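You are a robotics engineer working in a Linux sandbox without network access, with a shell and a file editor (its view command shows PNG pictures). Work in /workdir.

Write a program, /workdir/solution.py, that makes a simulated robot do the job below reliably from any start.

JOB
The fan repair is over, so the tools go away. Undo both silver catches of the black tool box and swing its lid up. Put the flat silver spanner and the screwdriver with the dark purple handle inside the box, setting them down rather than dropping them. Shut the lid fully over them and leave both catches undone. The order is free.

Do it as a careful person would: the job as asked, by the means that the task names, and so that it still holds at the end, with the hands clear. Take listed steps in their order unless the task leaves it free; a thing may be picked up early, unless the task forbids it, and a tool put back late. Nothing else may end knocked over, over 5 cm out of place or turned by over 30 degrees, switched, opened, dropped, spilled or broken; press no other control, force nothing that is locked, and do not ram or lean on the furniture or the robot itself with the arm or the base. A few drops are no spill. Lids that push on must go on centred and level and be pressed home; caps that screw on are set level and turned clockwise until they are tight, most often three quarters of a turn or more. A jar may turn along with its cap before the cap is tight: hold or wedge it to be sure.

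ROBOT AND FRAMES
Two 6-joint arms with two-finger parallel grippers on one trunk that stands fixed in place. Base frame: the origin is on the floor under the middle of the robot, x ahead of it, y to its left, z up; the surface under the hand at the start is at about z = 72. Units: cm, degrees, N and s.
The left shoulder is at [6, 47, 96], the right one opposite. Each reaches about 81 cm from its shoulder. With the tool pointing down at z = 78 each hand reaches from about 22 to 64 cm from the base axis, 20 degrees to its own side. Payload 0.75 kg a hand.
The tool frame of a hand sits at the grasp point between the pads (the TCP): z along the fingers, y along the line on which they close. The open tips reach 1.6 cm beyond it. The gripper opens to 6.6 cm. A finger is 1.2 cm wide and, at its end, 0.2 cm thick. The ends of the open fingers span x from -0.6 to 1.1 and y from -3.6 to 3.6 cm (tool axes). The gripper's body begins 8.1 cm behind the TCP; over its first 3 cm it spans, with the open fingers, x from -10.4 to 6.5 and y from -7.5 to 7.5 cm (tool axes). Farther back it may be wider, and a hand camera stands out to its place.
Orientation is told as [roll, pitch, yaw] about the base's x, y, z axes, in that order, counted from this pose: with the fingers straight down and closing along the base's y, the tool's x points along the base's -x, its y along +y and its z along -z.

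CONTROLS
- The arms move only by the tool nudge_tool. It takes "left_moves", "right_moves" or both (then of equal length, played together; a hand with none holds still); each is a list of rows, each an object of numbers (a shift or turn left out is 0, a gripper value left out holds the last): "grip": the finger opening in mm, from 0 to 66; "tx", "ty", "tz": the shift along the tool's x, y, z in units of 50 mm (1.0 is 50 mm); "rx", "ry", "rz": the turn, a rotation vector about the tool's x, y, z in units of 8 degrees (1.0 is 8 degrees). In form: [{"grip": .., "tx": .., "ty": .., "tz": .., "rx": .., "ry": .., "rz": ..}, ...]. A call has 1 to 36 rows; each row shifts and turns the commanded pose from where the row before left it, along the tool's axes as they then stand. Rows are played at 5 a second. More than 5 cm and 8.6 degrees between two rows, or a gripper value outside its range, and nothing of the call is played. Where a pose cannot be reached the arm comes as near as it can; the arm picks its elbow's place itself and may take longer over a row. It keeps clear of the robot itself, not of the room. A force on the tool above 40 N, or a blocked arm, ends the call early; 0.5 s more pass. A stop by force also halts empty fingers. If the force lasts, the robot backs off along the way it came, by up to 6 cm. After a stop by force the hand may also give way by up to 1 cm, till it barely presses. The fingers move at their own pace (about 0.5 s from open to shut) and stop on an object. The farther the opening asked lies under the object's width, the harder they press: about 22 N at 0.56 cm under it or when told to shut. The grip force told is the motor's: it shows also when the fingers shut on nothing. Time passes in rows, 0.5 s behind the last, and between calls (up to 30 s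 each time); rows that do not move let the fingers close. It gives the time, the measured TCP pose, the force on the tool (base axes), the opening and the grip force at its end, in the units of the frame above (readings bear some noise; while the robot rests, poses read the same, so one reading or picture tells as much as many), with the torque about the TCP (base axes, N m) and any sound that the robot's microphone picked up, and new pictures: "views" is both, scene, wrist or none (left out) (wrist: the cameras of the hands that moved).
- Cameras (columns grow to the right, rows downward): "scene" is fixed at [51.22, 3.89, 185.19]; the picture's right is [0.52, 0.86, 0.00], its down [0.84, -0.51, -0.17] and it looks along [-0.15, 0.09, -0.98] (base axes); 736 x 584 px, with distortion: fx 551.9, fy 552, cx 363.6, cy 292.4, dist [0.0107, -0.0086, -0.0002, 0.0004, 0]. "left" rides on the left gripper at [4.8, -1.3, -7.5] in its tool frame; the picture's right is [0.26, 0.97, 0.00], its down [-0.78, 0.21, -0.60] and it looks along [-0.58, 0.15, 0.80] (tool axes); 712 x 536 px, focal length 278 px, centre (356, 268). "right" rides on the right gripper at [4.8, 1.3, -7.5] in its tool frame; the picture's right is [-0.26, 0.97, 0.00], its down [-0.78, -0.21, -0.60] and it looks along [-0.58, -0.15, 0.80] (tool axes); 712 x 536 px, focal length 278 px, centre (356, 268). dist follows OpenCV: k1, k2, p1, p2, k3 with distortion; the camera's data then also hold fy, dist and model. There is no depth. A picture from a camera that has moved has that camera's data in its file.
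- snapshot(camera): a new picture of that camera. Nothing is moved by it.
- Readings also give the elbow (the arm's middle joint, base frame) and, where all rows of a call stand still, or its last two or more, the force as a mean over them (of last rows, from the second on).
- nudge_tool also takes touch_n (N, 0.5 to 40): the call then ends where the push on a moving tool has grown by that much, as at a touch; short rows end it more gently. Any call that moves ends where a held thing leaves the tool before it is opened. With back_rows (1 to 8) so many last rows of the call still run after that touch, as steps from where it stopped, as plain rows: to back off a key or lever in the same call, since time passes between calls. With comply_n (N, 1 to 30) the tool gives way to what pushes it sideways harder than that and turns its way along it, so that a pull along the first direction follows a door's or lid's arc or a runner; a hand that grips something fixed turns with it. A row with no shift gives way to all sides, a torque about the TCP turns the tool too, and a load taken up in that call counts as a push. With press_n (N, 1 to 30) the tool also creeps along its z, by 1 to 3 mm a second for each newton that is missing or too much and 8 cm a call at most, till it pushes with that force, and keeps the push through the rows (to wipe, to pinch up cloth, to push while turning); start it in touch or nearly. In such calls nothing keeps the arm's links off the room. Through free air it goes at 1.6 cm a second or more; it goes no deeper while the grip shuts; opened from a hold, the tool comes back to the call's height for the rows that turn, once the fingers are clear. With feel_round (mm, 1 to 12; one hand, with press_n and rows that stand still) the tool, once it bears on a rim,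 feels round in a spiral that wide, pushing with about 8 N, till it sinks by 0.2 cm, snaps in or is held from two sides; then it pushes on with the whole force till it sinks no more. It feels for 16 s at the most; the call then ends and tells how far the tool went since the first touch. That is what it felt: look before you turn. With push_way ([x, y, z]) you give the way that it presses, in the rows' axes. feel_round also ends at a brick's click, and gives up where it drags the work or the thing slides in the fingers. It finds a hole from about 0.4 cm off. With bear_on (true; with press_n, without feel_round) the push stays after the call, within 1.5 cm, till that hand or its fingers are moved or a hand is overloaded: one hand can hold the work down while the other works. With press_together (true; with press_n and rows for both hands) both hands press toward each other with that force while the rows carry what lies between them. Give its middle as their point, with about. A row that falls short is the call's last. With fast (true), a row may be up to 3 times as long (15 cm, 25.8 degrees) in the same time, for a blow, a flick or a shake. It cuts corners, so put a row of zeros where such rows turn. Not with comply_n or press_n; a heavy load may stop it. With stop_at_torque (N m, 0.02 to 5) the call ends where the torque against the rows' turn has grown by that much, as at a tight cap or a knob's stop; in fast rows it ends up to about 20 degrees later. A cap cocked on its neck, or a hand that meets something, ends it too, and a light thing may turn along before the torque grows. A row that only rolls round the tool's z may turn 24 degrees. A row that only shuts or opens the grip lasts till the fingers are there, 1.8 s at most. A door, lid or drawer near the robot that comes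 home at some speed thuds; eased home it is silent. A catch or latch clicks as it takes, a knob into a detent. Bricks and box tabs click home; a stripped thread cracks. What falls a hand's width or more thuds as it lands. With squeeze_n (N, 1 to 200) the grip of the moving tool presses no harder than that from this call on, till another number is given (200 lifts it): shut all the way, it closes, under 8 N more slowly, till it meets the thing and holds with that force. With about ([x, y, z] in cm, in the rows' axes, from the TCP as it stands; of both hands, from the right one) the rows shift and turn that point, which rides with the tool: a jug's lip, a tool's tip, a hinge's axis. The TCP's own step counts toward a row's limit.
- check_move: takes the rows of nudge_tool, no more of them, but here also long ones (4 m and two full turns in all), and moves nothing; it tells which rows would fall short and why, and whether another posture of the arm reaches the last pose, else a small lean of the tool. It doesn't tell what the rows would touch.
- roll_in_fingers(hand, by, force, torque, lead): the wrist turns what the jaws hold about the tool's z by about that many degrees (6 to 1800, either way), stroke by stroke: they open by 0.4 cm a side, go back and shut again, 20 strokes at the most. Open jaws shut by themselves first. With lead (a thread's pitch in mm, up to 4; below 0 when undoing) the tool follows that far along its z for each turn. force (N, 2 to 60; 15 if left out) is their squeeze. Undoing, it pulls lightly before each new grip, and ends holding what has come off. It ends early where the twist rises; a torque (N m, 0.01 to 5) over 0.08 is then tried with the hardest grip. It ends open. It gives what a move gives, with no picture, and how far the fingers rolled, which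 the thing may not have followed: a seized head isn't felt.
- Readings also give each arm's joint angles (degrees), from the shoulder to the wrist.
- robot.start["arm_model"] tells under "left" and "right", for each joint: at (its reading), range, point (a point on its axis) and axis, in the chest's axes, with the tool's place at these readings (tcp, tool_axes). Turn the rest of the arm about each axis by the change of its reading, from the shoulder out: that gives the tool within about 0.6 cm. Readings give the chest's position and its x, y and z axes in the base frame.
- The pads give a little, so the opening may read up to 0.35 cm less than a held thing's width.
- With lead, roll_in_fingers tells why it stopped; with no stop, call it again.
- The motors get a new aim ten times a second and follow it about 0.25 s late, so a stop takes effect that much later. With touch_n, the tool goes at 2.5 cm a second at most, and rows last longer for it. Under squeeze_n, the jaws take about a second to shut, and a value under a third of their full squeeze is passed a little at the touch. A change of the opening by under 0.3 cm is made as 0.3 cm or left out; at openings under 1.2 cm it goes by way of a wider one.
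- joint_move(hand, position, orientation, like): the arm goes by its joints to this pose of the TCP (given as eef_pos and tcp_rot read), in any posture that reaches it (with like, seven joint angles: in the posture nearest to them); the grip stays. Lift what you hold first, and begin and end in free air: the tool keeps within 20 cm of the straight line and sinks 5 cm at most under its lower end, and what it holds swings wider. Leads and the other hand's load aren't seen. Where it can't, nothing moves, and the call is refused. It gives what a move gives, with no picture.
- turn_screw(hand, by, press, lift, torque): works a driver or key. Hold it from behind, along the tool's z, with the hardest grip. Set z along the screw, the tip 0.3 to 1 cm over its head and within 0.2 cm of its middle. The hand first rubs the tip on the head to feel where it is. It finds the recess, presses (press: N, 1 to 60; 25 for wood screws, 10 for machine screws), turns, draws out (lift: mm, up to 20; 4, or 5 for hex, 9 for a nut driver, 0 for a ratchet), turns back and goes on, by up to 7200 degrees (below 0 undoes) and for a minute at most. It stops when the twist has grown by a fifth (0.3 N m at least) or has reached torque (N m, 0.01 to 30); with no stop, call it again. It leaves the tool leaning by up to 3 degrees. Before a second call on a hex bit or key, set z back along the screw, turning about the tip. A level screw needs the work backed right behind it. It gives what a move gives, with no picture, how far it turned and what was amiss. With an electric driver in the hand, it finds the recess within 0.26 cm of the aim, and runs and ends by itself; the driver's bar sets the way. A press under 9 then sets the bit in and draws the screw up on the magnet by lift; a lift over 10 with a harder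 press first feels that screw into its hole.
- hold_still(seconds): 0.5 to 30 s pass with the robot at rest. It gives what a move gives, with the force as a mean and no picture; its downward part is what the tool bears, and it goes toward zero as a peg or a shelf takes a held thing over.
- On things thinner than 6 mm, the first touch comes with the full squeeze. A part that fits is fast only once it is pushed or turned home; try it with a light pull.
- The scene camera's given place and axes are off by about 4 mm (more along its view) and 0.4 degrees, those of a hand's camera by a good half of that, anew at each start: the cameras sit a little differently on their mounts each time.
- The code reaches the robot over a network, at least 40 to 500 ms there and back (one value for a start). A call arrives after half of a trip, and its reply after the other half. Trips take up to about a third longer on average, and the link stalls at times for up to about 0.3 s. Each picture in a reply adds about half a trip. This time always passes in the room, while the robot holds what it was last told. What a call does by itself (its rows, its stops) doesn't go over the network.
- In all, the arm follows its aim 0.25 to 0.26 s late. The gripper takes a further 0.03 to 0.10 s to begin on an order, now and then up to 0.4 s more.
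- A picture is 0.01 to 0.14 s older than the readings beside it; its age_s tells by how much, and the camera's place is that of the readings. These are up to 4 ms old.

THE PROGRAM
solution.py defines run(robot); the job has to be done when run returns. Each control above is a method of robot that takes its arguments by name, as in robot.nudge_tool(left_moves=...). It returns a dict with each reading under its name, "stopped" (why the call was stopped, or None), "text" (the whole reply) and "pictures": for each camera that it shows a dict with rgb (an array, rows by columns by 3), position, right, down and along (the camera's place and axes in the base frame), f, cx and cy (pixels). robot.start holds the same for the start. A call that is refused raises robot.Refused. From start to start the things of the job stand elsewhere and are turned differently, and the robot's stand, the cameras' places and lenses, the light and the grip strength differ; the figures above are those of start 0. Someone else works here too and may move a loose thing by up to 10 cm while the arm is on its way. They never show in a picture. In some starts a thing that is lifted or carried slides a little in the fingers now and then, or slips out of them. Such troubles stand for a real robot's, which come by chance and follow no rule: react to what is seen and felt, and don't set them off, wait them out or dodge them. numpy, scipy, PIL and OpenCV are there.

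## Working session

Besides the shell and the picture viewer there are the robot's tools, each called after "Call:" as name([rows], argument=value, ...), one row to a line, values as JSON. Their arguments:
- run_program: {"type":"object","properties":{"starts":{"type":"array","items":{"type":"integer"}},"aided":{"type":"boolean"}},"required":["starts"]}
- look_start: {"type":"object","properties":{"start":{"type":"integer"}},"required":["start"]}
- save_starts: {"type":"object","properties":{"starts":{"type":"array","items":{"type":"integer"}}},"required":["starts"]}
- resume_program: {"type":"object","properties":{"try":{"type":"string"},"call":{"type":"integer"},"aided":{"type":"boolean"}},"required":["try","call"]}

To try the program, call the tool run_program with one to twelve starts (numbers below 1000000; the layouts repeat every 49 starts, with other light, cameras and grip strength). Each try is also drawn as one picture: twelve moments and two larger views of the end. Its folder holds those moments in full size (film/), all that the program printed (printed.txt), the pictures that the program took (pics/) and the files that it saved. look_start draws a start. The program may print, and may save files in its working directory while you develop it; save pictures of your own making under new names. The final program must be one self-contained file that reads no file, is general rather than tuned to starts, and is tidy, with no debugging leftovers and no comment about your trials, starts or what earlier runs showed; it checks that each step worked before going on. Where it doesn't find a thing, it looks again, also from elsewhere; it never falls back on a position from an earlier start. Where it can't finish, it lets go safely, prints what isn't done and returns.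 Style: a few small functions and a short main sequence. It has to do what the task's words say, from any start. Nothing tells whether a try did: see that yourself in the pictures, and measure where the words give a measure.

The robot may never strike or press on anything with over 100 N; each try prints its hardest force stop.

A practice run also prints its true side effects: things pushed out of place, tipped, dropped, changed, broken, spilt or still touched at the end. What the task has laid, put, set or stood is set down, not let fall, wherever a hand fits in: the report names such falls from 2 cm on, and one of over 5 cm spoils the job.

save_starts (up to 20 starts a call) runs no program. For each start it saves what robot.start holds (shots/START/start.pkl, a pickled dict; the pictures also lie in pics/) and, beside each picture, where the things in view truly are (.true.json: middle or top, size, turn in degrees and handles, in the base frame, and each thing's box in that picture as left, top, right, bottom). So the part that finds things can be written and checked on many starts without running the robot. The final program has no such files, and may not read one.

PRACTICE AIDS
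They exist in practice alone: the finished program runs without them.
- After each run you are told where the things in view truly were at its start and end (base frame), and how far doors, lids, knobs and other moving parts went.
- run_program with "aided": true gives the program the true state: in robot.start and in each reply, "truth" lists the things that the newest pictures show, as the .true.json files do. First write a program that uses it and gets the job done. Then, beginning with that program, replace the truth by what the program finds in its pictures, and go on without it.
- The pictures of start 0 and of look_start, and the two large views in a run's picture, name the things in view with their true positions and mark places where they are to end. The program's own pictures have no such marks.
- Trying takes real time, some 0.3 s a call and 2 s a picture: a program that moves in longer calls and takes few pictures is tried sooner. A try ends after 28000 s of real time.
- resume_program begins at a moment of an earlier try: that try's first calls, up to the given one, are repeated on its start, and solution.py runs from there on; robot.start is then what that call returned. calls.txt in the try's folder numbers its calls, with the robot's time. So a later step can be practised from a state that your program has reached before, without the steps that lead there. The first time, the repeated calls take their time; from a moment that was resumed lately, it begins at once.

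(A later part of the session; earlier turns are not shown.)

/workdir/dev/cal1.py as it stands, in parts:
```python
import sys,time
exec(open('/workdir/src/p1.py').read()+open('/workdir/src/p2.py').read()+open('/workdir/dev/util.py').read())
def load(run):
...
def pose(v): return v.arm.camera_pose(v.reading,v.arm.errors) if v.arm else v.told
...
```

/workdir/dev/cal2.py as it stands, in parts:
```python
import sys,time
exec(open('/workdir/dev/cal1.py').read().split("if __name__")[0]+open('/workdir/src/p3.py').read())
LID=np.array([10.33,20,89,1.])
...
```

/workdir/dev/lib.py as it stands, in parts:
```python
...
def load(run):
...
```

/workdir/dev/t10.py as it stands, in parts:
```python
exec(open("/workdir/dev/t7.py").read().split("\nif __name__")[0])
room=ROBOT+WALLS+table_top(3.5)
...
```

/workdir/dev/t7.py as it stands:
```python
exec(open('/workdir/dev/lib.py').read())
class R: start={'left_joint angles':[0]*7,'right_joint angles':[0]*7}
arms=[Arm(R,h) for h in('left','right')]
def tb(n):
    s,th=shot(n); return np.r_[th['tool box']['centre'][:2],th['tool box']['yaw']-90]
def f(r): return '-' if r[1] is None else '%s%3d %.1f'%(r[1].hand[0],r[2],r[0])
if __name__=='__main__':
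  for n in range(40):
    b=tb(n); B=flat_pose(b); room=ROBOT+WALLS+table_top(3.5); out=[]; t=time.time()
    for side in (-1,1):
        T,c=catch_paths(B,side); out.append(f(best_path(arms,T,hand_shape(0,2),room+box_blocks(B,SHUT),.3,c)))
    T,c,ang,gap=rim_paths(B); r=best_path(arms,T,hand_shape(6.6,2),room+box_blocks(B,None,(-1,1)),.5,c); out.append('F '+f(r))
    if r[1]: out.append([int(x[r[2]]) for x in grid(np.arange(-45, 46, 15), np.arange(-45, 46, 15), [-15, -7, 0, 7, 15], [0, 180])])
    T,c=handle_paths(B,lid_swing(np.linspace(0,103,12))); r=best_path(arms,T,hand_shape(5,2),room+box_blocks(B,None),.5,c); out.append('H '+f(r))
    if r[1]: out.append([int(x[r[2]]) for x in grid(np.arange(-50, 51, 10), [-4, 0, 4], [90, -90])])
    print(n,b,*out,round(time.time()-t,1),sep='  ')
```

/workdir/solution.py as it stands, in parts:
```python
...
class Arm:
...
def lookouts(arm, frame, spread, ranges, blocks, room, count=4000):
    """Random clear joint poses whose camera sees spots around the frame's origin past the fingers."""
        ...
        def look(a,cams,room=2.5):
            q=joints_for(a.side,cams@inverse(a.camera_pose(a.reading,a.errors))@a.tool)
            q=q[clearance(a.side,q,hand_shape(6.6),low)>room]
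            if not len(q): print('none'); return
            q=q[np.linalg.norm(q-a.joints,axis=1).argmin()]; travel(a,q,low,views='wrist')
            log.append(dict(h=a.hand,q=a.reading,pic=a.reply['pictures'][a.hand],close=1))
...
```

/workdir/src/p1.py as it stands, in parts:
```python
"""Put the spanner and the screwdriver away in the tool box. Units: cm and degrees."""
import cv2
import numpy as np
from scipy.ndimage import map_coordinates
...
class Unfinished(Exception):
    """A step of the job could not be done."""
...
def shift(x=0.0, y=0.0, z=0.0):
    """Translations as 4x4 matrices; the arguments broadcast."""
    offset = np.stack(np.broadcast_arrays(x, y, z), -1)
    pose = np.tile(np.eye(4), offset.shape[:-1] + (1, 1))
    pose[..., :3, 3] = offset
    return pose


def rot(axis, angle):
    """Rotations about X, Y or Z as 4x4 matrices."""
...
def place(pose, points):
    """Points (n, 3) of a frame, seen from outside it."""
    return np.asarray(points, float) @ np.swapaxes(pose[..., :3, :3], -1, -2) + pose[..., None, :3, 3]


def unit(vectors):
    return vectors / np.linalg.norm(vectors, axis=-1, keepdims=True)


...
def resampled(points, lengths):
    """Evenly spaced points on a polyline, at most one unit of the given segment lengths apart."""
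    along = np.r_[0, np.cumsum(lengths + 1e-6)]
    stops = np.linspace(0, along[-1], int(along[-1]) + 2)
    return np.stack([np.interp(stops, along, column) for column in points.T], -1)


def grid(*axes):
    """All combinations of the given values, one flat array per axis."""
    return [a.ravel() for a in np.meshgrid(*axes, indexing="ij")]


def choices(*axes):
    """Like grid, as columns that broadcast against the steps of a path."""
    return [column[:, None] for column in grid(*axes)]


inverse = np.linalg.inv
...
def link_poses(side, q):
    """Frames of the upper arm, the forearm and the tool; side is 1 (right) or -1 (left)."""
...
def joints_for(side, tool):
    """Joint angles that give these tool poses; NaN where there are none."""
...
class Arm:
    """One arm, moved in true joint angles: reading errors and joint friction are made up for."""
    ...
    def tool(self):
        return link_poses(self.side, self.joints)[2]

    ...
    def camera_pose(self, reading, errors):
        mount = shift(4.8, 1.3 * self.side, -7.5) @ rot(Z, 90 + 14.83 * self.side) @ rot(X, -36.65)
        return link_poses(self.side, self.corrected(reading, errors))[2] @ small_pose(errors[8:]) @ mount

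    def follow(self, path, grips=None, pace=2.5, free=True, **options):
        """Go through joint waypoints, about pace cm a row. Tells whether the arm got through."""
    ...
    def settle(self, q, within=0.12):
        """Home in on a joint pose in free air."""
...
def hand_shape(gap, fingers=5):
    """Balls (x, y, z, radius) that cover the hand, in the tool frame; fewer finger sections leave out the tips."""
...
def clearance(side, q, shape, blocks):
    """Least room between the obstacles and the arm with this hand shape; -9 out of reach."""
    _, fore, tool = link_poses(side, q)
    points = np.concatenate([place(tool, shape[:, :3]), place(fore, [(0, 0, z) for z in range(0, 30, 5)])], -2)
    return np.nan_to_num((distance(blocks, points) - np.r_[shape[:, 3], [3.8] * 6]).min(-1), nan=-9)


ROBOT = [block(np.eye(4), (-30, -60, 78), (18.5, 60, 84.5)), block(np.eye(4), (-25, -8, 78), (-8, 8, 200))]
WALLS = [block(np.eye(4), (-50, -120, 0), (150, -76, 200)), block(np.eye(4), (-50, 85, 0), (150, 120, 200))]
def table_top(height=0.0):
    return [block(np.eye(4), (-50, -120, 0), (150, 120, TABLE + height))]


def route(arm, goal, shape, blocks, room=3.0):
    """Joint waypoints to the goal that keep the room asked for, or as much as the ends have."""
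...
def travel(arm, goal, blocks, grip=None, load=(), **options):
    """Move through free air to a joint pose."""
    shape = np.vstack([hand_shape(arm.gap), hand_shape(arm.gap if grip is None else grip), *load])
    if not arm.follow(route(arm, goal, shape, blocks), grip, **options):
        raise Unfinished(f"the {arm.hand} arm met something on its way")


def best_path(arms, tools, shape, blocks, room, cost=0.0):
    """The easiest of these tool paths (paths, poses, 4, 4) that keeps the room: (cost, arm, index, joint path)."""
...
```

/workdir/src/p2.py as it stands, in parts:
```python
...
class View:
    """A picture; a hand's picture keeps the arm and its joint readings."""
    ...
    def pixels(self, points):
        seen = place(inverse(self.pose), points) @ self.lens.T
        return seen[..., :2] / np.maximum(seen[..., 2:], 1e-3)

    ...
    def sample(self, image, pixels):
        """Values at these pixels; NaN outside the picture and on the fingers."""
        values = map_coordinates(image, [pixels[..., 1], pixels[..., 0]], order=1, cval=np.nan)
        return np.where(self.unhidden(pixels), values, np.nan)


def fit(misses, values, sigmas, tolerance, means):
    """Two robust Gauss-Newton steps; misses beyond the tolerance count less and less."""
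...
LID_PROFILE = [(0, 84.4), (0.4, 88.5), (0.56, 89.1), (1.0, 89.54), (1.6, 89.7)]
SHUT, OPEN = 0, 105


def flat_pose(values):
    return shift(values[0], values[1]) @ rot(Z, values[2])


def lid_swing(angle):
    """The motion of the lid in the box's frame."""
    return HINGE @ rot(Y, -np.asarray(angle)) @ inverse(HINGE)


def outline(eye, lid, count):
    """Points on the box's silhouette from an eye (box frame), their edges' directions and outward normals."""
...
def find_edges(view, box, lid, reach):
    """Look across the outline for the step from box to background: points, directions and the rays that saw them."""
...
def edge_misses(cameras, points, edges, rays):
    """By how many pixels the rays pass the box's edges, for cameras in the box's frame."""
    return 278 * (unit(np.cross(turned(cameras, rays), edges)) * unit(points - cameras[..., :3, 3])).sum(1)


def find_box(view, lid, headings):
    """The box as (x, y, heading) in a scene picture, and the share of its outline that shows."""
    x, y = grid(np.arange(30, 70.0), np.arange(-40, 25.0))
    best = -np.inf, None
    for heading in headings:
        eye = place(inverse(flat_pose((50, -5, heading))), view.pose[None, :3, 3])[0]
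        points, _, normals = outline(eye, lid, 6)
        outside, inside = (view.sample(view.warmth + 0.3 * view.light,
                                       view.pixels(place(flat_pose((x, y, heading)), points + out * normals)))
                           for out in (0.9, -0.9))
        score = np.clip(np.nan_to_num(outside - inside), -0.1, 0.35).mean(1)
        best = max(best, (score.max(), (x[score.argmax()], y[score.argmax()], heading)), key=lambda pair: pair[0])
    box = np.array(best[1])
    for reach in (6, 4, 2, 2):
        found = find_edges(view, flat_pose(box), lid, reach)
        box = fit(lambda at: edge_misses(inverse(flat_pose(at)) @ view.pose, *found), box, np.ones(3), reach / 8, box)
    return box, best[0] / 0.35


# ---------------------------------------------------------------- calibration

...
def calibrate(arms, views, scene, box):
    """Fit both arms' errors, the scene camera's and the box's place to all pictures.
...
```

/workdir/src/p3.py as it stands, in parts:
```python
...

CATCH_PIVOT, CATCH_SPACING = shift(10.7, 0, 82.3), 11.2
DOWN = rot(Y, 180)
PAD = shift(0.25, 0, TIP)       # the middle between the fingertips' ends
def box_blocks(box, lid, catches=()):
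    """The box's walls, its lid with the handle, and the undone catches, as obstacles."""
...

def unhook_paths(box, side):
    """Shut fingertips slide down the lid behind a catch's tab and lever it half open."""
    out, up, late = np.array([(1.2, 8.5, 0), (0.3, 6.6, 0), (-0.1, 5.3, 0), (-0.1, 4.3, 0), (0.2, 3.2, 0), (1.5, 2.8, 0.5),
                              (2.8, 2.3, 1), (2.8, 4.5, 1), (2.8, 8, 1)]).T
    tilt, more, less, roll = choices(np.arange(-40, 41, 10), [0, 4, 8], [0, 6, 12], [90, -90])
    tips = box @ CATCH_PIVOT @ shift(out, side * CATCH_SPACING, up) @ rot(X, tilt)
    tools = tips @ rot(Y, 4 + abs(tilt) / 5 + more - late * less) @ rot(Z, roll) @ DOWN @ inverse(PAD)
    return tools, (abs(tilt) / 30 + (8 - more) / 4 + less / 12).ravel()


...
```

```bash
cd /workdir; python - <<'E'
s=open('src/p3.py').read()
a=s.index("def unhook_paths")
s=s[:a]+'''def keyframes(*rows):
    """The columns of a table of key poses, with steps put in between."""
    return resampled(np.array(rows, float), np.full(len(rows) - 1, 2.0 - 1e-3)).T


def catch_paths(box, side):
    """Shut fingertips slide down the lid behind a catch's tab and lever it out and down."""
    out, up, late = np.array([(1.2, 8.5, 0), (0.3, 6.6, 0), (-0.1, 5.3, 0), (-0.1, 4.3, 0), (0.2, 3.2, 0), (1.5, 2.7, 0.3),
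                              (2.7, 1.9, 0.6), (3.6, 0.5, 1), (3.9, -1.3, 1), (4.1, 1.5, 1), (4.1, 5, 1), (3.5, 9, 1)]).T
    tilt, more, last_lean, roll, twist = choices(np.arange(-30, 31, 10), [0, 4, 8], [-5, 0, 5, 12], [90, -90], [-30, 0, 30])
    lean = (4 + abs(tilt) / 5 + more) * (1 - late) + last_lean * late
    tips = box @ CATCH_PIVOT @ shift(out, side * CATCH_SPACING, up) @ rot(X, tilt) @ rot(Y, lean)
    cost = abs(tilt) / 30 + (8 - more) / 4 + (12 - last_lean) / 20 + abs(twist) / 60
    return tips @ rot(Z, roll + late * twist) @ DOWN @ inverse(PAD), cost.ravel()


def rim_paths(box):
    """One finger lifts the lid by its lip and props it; past half way the jaws pinch its front wall."""
    angle, out, up, depth, turn, gap = keyframes(
        (0, 4, -0.7, 0, -12, 6.6), (0, -0.3, -0.7, 0, -12, 6.6), (1, -0.3, 0, 0, -12, 6.6), (5, -0.4, 0, 0, -10, 6.6),
        (14, -0.3, 0, 2.5, 0, 6.6), (25, -0.3, 0, 3, 16, 6.6), (36, -0.3, 0, 3, 33, 6.6), (47, -0.3, 0, 3, 50, 6),
        (58, -0.3, 0, 3, 68, 2.6), (63, -0.3, 0, 3, 84, 0.4), (73, -0.3, 0, 3, 84, 0.4), (83, -0.3, 0, 3, 84, 0.4),
        (93, -0.3, 0, 3, 84, 0.4), (103, -0.3, 0, 3, 84, 0.4), (103, -0.3, 0, -3.5, 84, 0.4))
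    yaw, last_yaw, spot, roll = choices(np.arange(-45, 46, 15), np.arange(-45, 46, 15), [-15, -7, 0, 7, 15], [0, 180])
    cost = abs(yaw) / 45 + abs(last_yaw) / 90 + abs(spot) / 10
    yaw = yaw + (last_yaw - yaw) * np.minimum(angle / 63, 1)
    touch = box @ lid_swing(angle) @ shift(10.5 + out, spot * np.interp(angle, (25, 58), (0, 1)), 84.4 + up) @ rot(Y, turn)
    tips = touch @ shift(0.6 * abs(np.sin(np.radians(yaw))) - depth, 0, gap / 2) @ rot(Z, yaw)
    return tips @ rot(Y, -90) @ rot(Z, 90 + roll) @ inverse(PAD), cost.ravel(), angle, gap


def handle_paths(box, motions):
    """The jaws come down on the carry handle, take it through the motions (box frame) and draw back."""
    tilt, lean, spot, roll = choices(np.arange(-50, 51, 10), [0, 10, 20], [-4, 0, 4], [90, -90])
    cost = abs(tilt) / 100 + lean / 15 + abs(spot) / 20
    back = np.r_[6, np.zeros(len(motions)), 3]
    motions = np.concatenate([motions[:1], motions, motions[-1:]])
    grasp = box @ motions @ shift(0, spot, 91.2) @ rot(Y, lean) @ shift(z=0.6 * abs(np.sin(np.radians(tilt))) + lean / 50 - 1.1)
    return grasp @ rot(X, tilt) @ shift(z=back) @ rot(Z, roll) @ DOWN @ inverse(PAD), cost.ravel()


'''
open('src/p3.py','w').write(s)
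s=open('src/p1.py').read()
s=s.replace("(18.5, 60, 84.5)","(18, 60, 83.5)")
open('src/p1.py','w').write(s)
s=open('dev/t7.py').read()
s=s.replace("np.linspace(0,103,12)","np.linspace(0,103,21)").replace("grid(np.arange(-50, 51, 10), [-4","grid(np.arange(-50, 51, 10), [0,10,20],[-4")
open('dev/t7.py','w').write(s)
E
python dev/t7.py; cat > dev/t9.py <<'E'
exec(open("/workdir/dev/t7.py").read().split("\nif __name__")[0])
room=ROBOT+WALLS+table_top(3.5)
G=grid(np.arange(-30, 31, 10), [0, 4, 8], [-5, 0, 5, 12], [90, -90], [-30, 0, 30])
for n in (6,12,16,24,26,29,20):
  b=tb(n)
  for side in (-1,1):
    out=[]
    for turn in (0,10,20,30)+((-10,-20,-30) if n==26 and side==1 else ()):
      for pull in range(0,12):
        B=flat_pose(b+[-pull,0,side*turn]); T,c=catch_paths(B,side); r=best_path(arms,T,hand_shape(0,2),room+box_blocks(B,SHUT),.2,c)
        if r[1]: out.append((turn,pull,r[1].hand[0],[int(x[r[2]]) for x in G])); break
      if pull==0: break
    print(n,side,*out)
E
python dev/t9.py
```

```text
0  [  45.9  -10.  -180. ]  l283 1.1  r286 1.2  F r104 2.4  [-30, 0, 0, 0]  H -  0.3
1  [  45.9   -6.2 -186. ]  l283 1.2  r286 1.2  F r454 2.7  [45, 0, 0, 0]  H -  0.3
2  [  45.9   -5.  -180. ]  l283 1.1  r286 1.2  F r104 3.1  [-30, 0, 0, 0]  H -  0.3
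3  [  45.6   -7.4 -182. ]  l283 1.1  r286 1.2  F r104 2.7  [-30, 0, 0, 0]  H -  0.3
4  [  50.9   -5.  -180. ]  l283 1.1  r286 1.2  F r246 1.2  [0, 0, 7, 0]  H -  0.3
5  [  50.5   -9.1 -176. ]  l283 1.2  r286 1.2  F r246 1.3  [0, 0, 7, 0]  H -  0.3
6  [46.7 -7.8  4. ]  -  -  F -  H r134 3.9  [20, 10, 0, 90]  0.0
7  [  45.6  -16.8 -177. ]  r286 1.1  r280 1.6  F r 34 3.0  [-45, 0, 0, 0]  H -  0.3
8  [  52.1   -2.8 -171. ]  l283 1.1  r286 1.2  F l171 2.2  [-15, 0, -15, 180]  H -  0.3
9  [  50.9   -5.  -180. ]  l283 1.1  r286 1.2  F r246 1.2  [0, 0, 7, 0]  H -  0.3
10  [  51.2  -13.4 -183. ]  r286 1.2  r286 1.2  F r244 0.5  [0, 0, 0, 0]  H -  0.3
11  [  50.9   -5.  -180. ]  l283 1.1  r286 1.2  F r246 1.2  [0, 0, 7, 0]  H -  0.3
12  [45.6 -5.2  6. ]  -  -  F -  H l 33 3.3  [-40, 20, 0, -90]  0.0
13  [  50.9   -5.  -180. ]  l283 1.1  r286 1.2  F r246 1.2  [0, 0, 7, 0]  H -  0.3
14  [  47.4   -4.6 -181. ]  l283 1.1  r286 1.2  F r254 1.6  [0, 15, 0, 0]  H -  0.3
15  [  48.1  -10.3 -181. ]  l283 1.2  r286 1.2  F r244 0.4  [0, 0, 0, 0]  H -  0.3
16  [47.5 -2.  11. ]  -  -  F -  H l 25 2.9  [-40, 10, -4, -90]  0.0
17  [  55.9   -5.  -180. ]  l283 1.2  r286 1.2  F r248 2.3  [0, 0, 15, 0]  H -  0.3
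18  [  50.9   -5.  -180. ]  l283 1.1  r286 1.2  F r246 1.2  [0, 0, 7, 0]  H -  0.3
19  [  50.9    0.  -180. ]  l283 1.2  r286 1.2  F l241 2.0  [0, 0, -15, 180]  H -  0.3
20  [ 42.6 -26.5 -54. ]  r283 1.1  r355 1.7  F r 85 1.5  [-30, -30, 0, 180]  H r154 1.9  [30, 10, 4, 90]  0.3
21  [  55.9    0.  -180. ]  l283 1.2  r286 1.2  F l241 3.7  [0, 0, -15, 180]  H -  0.3
22  [  51.3   -6.1 -180. ]  l283 1.1  r286 1.2  F r246 1.2  [0, 0, 7, 0]  H -  0.3
23  [  53.8  -11.7 -174. ]  r283 1.2  r286 1.2  F r246 2.1  [0, 0, 7, 0]  H -  0.2
24  [44.7 -4.5  0. ]  -  -  F -  H l 47 3.9  [-30, 10, 4, -90]  0.0
25  [  56.1   -7.6 -181. ]  l286 1.2  r286 1.2  F r248 2.5  [0, 0, 15, 0]  H -  0.2
26  [ 48.6 -19.1  -4. ]  r295 6.1  -  F -  H r118 3.2  [10, 10, 4, 90]  0.1
27  [  47.1   -9.5 -183. ]  l283 1.1  r286 1.2  F r104 1.1  [-30, 0, 0, 0]  H -  0.3
28  [  50.9    0.  -180. ]  l283 1.2  r286 1.2  F l241 2.0  [0, 0, -15, 180]  H -  0.3
29  [46.9  4.3 -9. ]  -  -  F -  H r176 3.1  [40, 20, 0, 90]  0.0
30  [  55.9    0.  -180. ]  l283 1.2  r286 1.2  F l241 3.7  [0, 0, -15, 180]  H -  0.3
31  [  48.    -1.9 -191. ]  l283 1.2  r286 1.1  F r254 0.9  [0, 15, 0, 0]  H -  0.2
32  [  48.8    1.8 -168. ]  l283 1.1  r286 1.2  F l243 1.1  [0, 0, -7, 180]  H -  0.3
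33  [  51.9  -11.3 -173. ]  r286 1.2  r286 1.2  F r244 1.2  [0, 0, 0, 0]  H -  0.2
34  [  45.9   -2.  -183. ]  l283 1.2  r286 1.2  F r464 3.2  [45, 15, 0, 0]  H -  0.3
35  [  51.9  -14.4 -181. ]  r286 1.2  r286 1.2  F r244 0.5  [0, 0, 0, 0]  H -  0.3
36  [  55.9    0.  -180. ]  l283 1.2  r286 1.2  F l241 3.7  [0, 0, -15, 180]  H -  0.3
37  [  50.9   -5.  -180. ]  l283 1.1  r286 1.2  F r246 1.2  [0, 0, 7, 0]  H -  0.3
38  [  46.5   -1.  -182. ]  l283 1.2  r286 1.2  F r184 2.8  [-15, 15, 0, 0]  H -  0.3
39  [  55.9    0.  -180. ]  l283 1.2  r286 1.2  F l241 3.7  [0, 0, -15, 180]  H -  0.3
6 -1 (0, 4, 'r', [10, 0, 0, -90, 0]) (10, 1, 'r', [30, 8, 12, -90, -30]) (20, 0, 'r', [20, 8, 12, -90, 0])
6 1 (0, 9, 'l', [-30, 8, 5, 90, 30]) (10, 3, 'l', [-30, 8, 5, 90, 30]) (20, 0, 'l', [-30, 8, 12, -90, 30])
12 -1 (0, 5, 'r', [10, 0, 0, -90, 0]) (10, 2, 'r', [30, 8, 12, -90, -30]) (20, 0, 'r', [20, 8, 5, 90, 0])
12 1 (0, 5, 'l', [-30, 8, 12, 90, 30]) (10, 0, 'l', [-30, 8, 5, 90, 30])
16 -1 (0, 11, 'r', [10, 0, 0, -90, 0]) (10, 7, 'r', [30, 8, 5, -90, -30]) (20, 2, 'r', [30, 8, 12, -90, -30]) (30, 0, 'r', [30, 8, 12, 90, -30])
16 1 (0, 3, 'l', [-30, 8, 5, 90, 30]) (10, 0, 'l', [-30, 8, 12, -90, 30])
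24 -1 (0, 3, 'r', [30, 8, 5, -90, -30]) (10, 0, 'r', [30, 8, 12, -90, -30])
24 1 (0, 7, 'l', [-30, 8, 12, 90, 30]) (10, 2, 'l', [-30, 8, 5, 90, 30]) (20, 0, 'l', [-20, 8, 12, 90, 0])
26 -1 (0, 0, 'r', [10, 0, 0, -90, 0])
26 1 (0, 10, 'r', [30, 8, 5, 90, -30]) (30, 7, 'l', [-30, 8, 12, -90, 30]) (-10, 8, 'r', [30, 8, 12, 90, -30]) (-20, 6, 'r', [30, 8, 12, 90, -30]) (-30, 3, 'r', [30, 8, 5, 90, -30])
29 -1 (0, 4, 'r', [30, 8, 5, -90, -30]) (10, 0, 'r', [30, 8, 12, 90, -30])
29 1 (0, 8, 'l', [-10, 0, 0, 90, 0]) (10, 4, 'l', [-10, 0, 0, 90, 0]) (20, 0, 'l', [-30, 8, 12, 90, 30])
20 -1 (0, 0, 'r', [0, 8, 12, 90, 0])
20 1 (0, 0, 'r', [10, 8, 12, 90, 0])
```

```bash
cd /workdir; python - <<'E'
s=open('src/p2.py').read()
a=s.index("def find_box"); b=s.index("# ---------------------------------------------------------------- calibration")
s=s[:a]+'''def find_box(view, lid, near, spread, turn):
    """The box as (x, y, heading) around a guess in a scene picture, and the share of its outline that shows."""
    x, y = grid(near[0] + np.arange(-spread, spread + 1), near[1] + np.arange(-spread, spread + 1))
    best = -np.inf, None
    for heading in near[2] + np.arange(-turn, turn + 1, 3):
        eye = place(inverse(flat_pose((*near[:2], heading))), view.pose[None, :3, 3])[0]
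        points, _, normals = outline(eye, lid, 6)
        outside, inside = (view.sample(view.warmth + 0.3 * view.light,
                                       view.pixels(place(flat_pose((x, y, heading)), points + out * normals)))
                           for out in (0.9, -0.9))
        score = np.clip(np.nan_to_num(outside - inside) / 0.35, -0.3, 1).mean(1)
        best = max(best, (score.max(), (x[score.argmax()], y[score.argmax()], heading)), key=lambda pair: pair[0])
    box = np.array(best[1], float)
    for reach in (6, 4, 2, 2):
        found = find_edges(view, flat_pose(box), lid, reach)
        box = fit(lambda at: edge_misses(inverse(flat_pose(at)) @ view.pose, *found), box, np.ones(3), reach / 8, box)
    return box, best[0]


def catch_shine(views, box):
    """How much brighter than the wall beside them the places of the shut catches look."""
    shines = [0.0]
    for view, y in itertools.product(views, (-CATCH_SPACING, CATCH_SPACING)):
        spots = place(flat_pose(box), [(11.7, y, 84), (10.5, y / 2, 83), (10.5, y * 1.5, 83)])
        if unit(view.pose[:3, 3] - spots[0]) @ flat_pose(box)[:3, 0] > 0.35:
            light = view.sample(view.light, view.pixels(spots))
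            shines.append(light[0] - light[1:].max())
    return np.nanmedian(shines)


'''+s[b:]
s=s.replace("SHUT, OPEN = 0, 105\n","SHUT, OPEN = 0, 105\nCATCH_PIVOT, CATCH_SPACING = shift(10.7, 0, 82.3), 11.2\n")
open('src/p2.py','w').write(s)
s=open('src/p3.py').read()
s=s.replace("CATCH_PIVOT, CATCH_SPACING = shift(10.7, 0, 82.3), 11.2\n","")
s+='''def lookouts(arm, box, blocks, count=10, trials=4000):
    """A short tour of varied joint poses whose camera sees the box past the fingers."""
    rng = np.random.default_rng(1)
    x, y, around, slant, away, roll = rng.uniform((-6, -14, 0, 0, 24, 0), (6, 14, 360, 1, 42, 360), (trials, 6)).T
    cameras = box @ shift(x, y, 89) @ rot(Z, around) @ rot(Y, 180 - 60 * slant ** 0.5) @ shift(z=-away)
    mount = inverse(arm.tool) @ arm.camera_pose(arm.reading, arm.errors)
    q = joints_for(arm.side, cameras @ rot(Z, roll) @ rot(X, -22) @ inverse(mount))
    q = q[(clearance(arm.side, q, hand_shape(6.6), blocks) > 6) & (q[:, 2] > 42)][:4 * count]
    if len(q) < count:
        return []
    gaps = np.linalg.norm((q[:, None] - q) / [0.6, 0.8, 1, 1.2, 1, 2.5], axis=2)
    chosen = [np.linalg.norm(q - arm.joints, axis=1).argmin()]
    while len(chosen) < count:
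        chosen.append(gaps[chosen].min(0).argmax())
    tour = [chosen.pop(0)]
    while chosen:
        tour.append(chosen.pop(np.linalg.norm(q[chosen] - q[tour[-1]], axis=1).argmin()))
    return q[tour]


'''
open('src/p3.py','w').write(s)
s=open('src/p1.py').read()
s=s.replace("import cv2\n","import itertools\n\nimport cv2\n")
s=s.replace('''    if not arm.follow(route(arm, goal, shape, blocks), grip, **options):
        raise Unfinished(f"the {arm.hand} arm met something on its way")
''','''    for pace in (2.5, 1.2, 1.2):
        if arm.follow(route(arm, goal, shape, blocks), grip, pace, **options):
            return
    raise Unfinished(f"the {arm.hand} arm is held up on its way")
''')
open('src/p1.py','w').write(s)
E
cat > src/p5.py <<'E'
# ---------------------------------------------------------------- the job

PARKED = np.array([-15, -20, 91, 0, 109, -15.0])


class Bench:
    """The robot and what it knows of the box."""

    def __init__(self, robot):
        self.robot, self.arms = robot, [Arm(robot, "left"), Arm(robot, "right")]
        self.scene_pose = None
        self.box, self.home, self.lid, self.undone = None, None, SHUT, []

    def blocks(self, clutter=3.5, with_lid=True, box=None):
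        blocks = ROBOT + WALLS + table_top(clutter)
        if self.box is None:
            return blocks + table_top(22)
        return blocks + box_blocks(flat_pose(self.box if box is None else box), self.lid if with_lid else None, self.undone)

    def park(self, but=None):
        for arm in self.arms:
            if arm is not but and abs(arm.joints - PARKED).max() > 10:
                travel(arm, PARKED, self.blocks())

    def scene(self):
        view = View(self.robot.snapshot(camera="scene")["pictures"]["scene"])
        view.pose = view.told if self.scene_pose is None else self.scene_pose
        return view

    def box_moved(self):
        """Look at the box again, with the arms out of the way if in doubt. Tells how far it has moved."""
        box, share = find_box(self.scene(), self.lid, self.box, 12, 30)
        if share < 0.3 or corner_shift(box, self.box) > 1.5:
            self.park()
            box, share = find_box(self.scene(), self.lid, self.box, 12, 30)
            if share < 0.3:
                raise Unfinished("the tool box is lost from sight")
        moved, self.box = corner_shift(box, self.box), box
        return moved

    def approach(self, planner, grip):
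        """Bring an arm to the start of the planner's path; plan anew while the box has been moved."""
        for _ in range(5):
            _, arm, _, path = planner()
            if arm is None:
                raise Unfinished("the tool box is out of reach")
            self.park(but=arm)
            travel(arm, path[0], self.blocks(), grip)
            if self.box_moved() < 0.3 and abs(arm.joints - path[0]).max() < 10:
                return arm, path
        raise Unfinished("the tool box does not stay in its place")


def corner_shift(first, second):
    corners = [(10, 20, 0), (-10, -20, 0), (10, -20, 0)]
    return np.linalg.norm(place(flat_pose(first), corners) - place(flat_pose(second), corners), axis=1).max()


def survey(bench):
    """Find the box, tell its front from its back, and calibrate arms and cameras on it."""
    for _ in range(3):
        bench.park()
        bench.box, share = find_box(bench.scene(), SHUT, (50, -5, 180), 30, 90)
        if share < 0.3:
            continue
        views = []
        for arm in bench.arms:
            for q in lookouts(arm, flat_pose(bench.box), bench.blocks(12)):
                travel(arm, q, bench.blocks(12), 6.6, views="wrist")
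                views.append(View(arm.reply["pictures"][arm.hand], arm))
            travel(arm, PARKED, bench.blocks(12))
        if bench.box_moved() > 0.5:
            continue
        scene = bench.scene()
        box, miss = calibrate(bench.arms, views, scene, bench.box)
        if miss < 1.5:
            box[2] -= 180 * (catch_shine(views, box) < 0.25)
            bench.box, bench.home, bench.scene_pose = box, box, scene.pose
            return
    raise Unfinished("the tool box was not found")


def catch_plan(bench, side, box=None):
    tools, cost = catch_paths(flat_pose(bench.box if box is None else box), side)
    return best_path(bench.arms, tools, hand_shape(0, 2), bench.blocks(box=box), 0.2, cost)


def undo_catch(bench, side):
    for _ in range(3):
        arm, path = bench.approach(lambda: catch_plan(bench, side), 0)
        arm.follow(path[:2], pace=1)
        arm.settle(path[1])
        arm.heard = ""
        if not arm.follow(path[2:], pace=0.6, free=False):
            arm.follow(path[-3:], pace=1, free=False)
        if "click" in arm.heard:
            bench.undone.append(side)
            return
    raise Unfinished("a catch did not come undone")


E
cat > dev/util.py <<'E'

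import pickle
np.set_printoptions(precision=2, suppress=True, linewidth=190)
def truth(r): return {x['name']:x for x in r['truth']}
def true_box(th):
    l,r,p=[np.array(th[k]['pivot']) for k in ('left tool box catch','right tool box catch','tool box lid')]
    c=((l+r)/2+p)/2; a=(l-r)[:2]; n=((l+r)/2-p)[:2]
    return np.array([c[0],c[1],np.degrees(np.angle(complex(*n)+complex(*a)*1j))])
def save_state(b,name):
    pickle.dump(({k:v for k,v in vars(b).items() if k not in('robot','arms')},[{k:({kk:vv for kk,vv in v.items() if kk not in('pictures','truth')} if k=='reply' else v) for k,v in vars(a).items() if k!='robot'} for a in b.arms]),open(name+'.pkl','wb'))
    print('saved',name,'t',max(a.reply['t'] for a in b.arms))
def load_state(robot,name):
    b=Bench(robot); d,A=pickle.load(open(name,'rb')); vars(b).update(d)
    for a,x in zip(b.arms,A): vars(a).update(x)
    return b
def state(r):
    if 'truth' not in r: return ''
    th=truth(r); return ' '.join([f"{k[:5] if 'catch' in k else 'lid'} {v['now']}" for k,v in th.items() if 'now' in v]+[f"{k[-5:]} {v['centre']} {v['yaw']} t{v['tilt']}" for k,v in th.items() if k in('tool box','spanner','cross-head screwdriver')])
def show(b,arm,tag,goal=None):
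    B=inverse(flat_pose(b.box)); r=arm.reply
    tip=(B@arm.tool@PAD)[:3,3]; e='' if goal is None else tip-(B@link_poses(arm.side,goal)[2]@PAD)[:3,3]
    print(tag,arm.hand[0],'t',r['t'],'tip',tip,'err',e,'F',B[:3,:3]@r[arm.hand+'_force'],'gap',arm.gap,state(r),arm.heard,r['stopped'] or '')
E
cat > dev/e11.py <<'E'
def run(robot):
    b=Bench(robot); survey(b); print(b.box,true_box(truth(robot.start)),*[a.errors for a in b.arms],sep='\n'); save_state(b,'s1')
    for side in (-1,1):
        arm,path=b.approach(lambda: catch_plan(b,side),0)
        arm.follow(path[:2],pace=1); arm.settle(path[1]); show(b,arm,'above',path[1]); arm.heard=''
        for i in range(2,len(path)):
            arm.follow(path[i:i+1],pace=.6,free=False); show(b,arm,i,path[i])
        b.undone.append(side)
    b.park(); print(b.box_moved(),b.box); save_state(b,'s2')
    G={}
    def planner():
        T,c,G['ang'],G['gap']=rim_paths(flat_pose(b.box)); return best_path(b.arms,T,hand_shape(6.6,2),b.blocks(with_lid=False),.5,c)
    arm,path=b.approach(planner,6.6); arm.settle(path[0]); arm.heard=''
    for i in range(1,len(path)):
        ok=arm.follow(path[i:i+1],0 if G['gap'][i]<.5 and i<len(path)-2 else 4 if G['gap'][i]<.5 else G['gap'][i],pace=.8,free=False,views='both' if i in(2,6,8,14,18,26) else 'none'); show(b,arm,'%d %.0f'%(i,G['ang'][i]),path[i])
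        if not ok: break
    b.lid=OPEN; b.park(); v=b.scene(); print(find_box(v,OPEN,b.box,12,30),find_box(v,SHUT,b.box,12,30)); save_state(b,'s3')
E
cat > mk.sh <<'E'
#!/bin/bash
cd /workdir; cat src/p*.py dev/util.py dev/$1.py > solution.py; python -m py_compile solution.py
E
chmod +x mk.sh; ./mk.sh e11
cat > dev/t5.py <<'E'
exec(open('/workdir/dev/lib.py').read())
for run in ('012_start4','013_start21','013_start26','013_start20'):
    tb,arms,V=load('runs/'+run); sc=[v for v in V if not v.arm][0]; W=[v for a in arms for v in V if v.arm is a]
    t=time.time(); b0,s=find_box(sc,SHUT,(50,-5,180),30,90); print(b0,s,time.time()-t); b,m=calibrate(arms,W,sc,b0)
    print(run,tb,b,catch_shine(W,b),catch_shine(W,b+[0,0,180]))
E
python dev/t5.py
```

```text
[ 51.27  -5.   180.24] 0.83897877 0.8248226642608643
012_start4 [ 50.9  -5.  180. ] [ 51.26  -4.93 180.2 ] 0.5621452331542969 0.0
[ 55.83   0.15 180.  ] 0.8245828 0.8534133434295654
013_start21 [ 55.9   0.  180. ] [ 56.12  -0.2  179.52] 0.7159850597381592 0.0
[ 48.2  -18.66 176.19] 0.7723746 0.7176125049591064
013_start26 [ 48.6  -19.12  -3.99] [ 48.99 -19.04 176.11] -0.29250335693359375 0.0
[ 42.27 -26.64 124.04] 0.5560015 0.7294251918792725
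013_start20 [ 42.55 -26.48 -54.24] [ 41.94 -26.46 124.89] -0.09822845458984375 0.0
```

```bash
cd /workdir; ls; ls src dev runs | head -80; wc -l src/*.py; cat mk.sh
```

```text
__pycache__
crop.py
dev
last.sh
mk.sh
mont.py
old
pics
runs
shots
solution.py
src
start0
tab.py
v
dev:
arm0.py
cal1.py
cal2.py
cal3.py
cal4.py
cam.py
chk.py
e1.py
e10.py
e11.py
e2.py
e3.py
e4.py
e5.py
e6.py
e7.py
e8.py
e9.py
fitlid.py
kin.py
lag.py
lag2.py
lib.py
lib0.py
sfm1.py
sfm2.py
sfm3.py
sfm4.py
t1.py
t10.py
t2.py
t3.py
t4.py
t5.py
t6.py
t7.py
t8.py
t9.py
util.py

runs:
002_start1
004_start0
005_start4
006_start4
007_start4
008_start4
009_start4
010_start13
010_start4
011_start0
011_start13
011_start21
011_start4
012_start26
012_start4
013_start20
013_start21
013_start26
013_start7

src:
p1.py
p2.py
p3.py
p5.py
  299 src/p1.py
  199 src/p2.py
   78 src/p3.py
  101 src/p5.py
  677 total
#!/bin/bash
cd /workdir; cat src/p*.py dev/util.py dev/$1.py > solution.py; python -m py_compile solution.py
```

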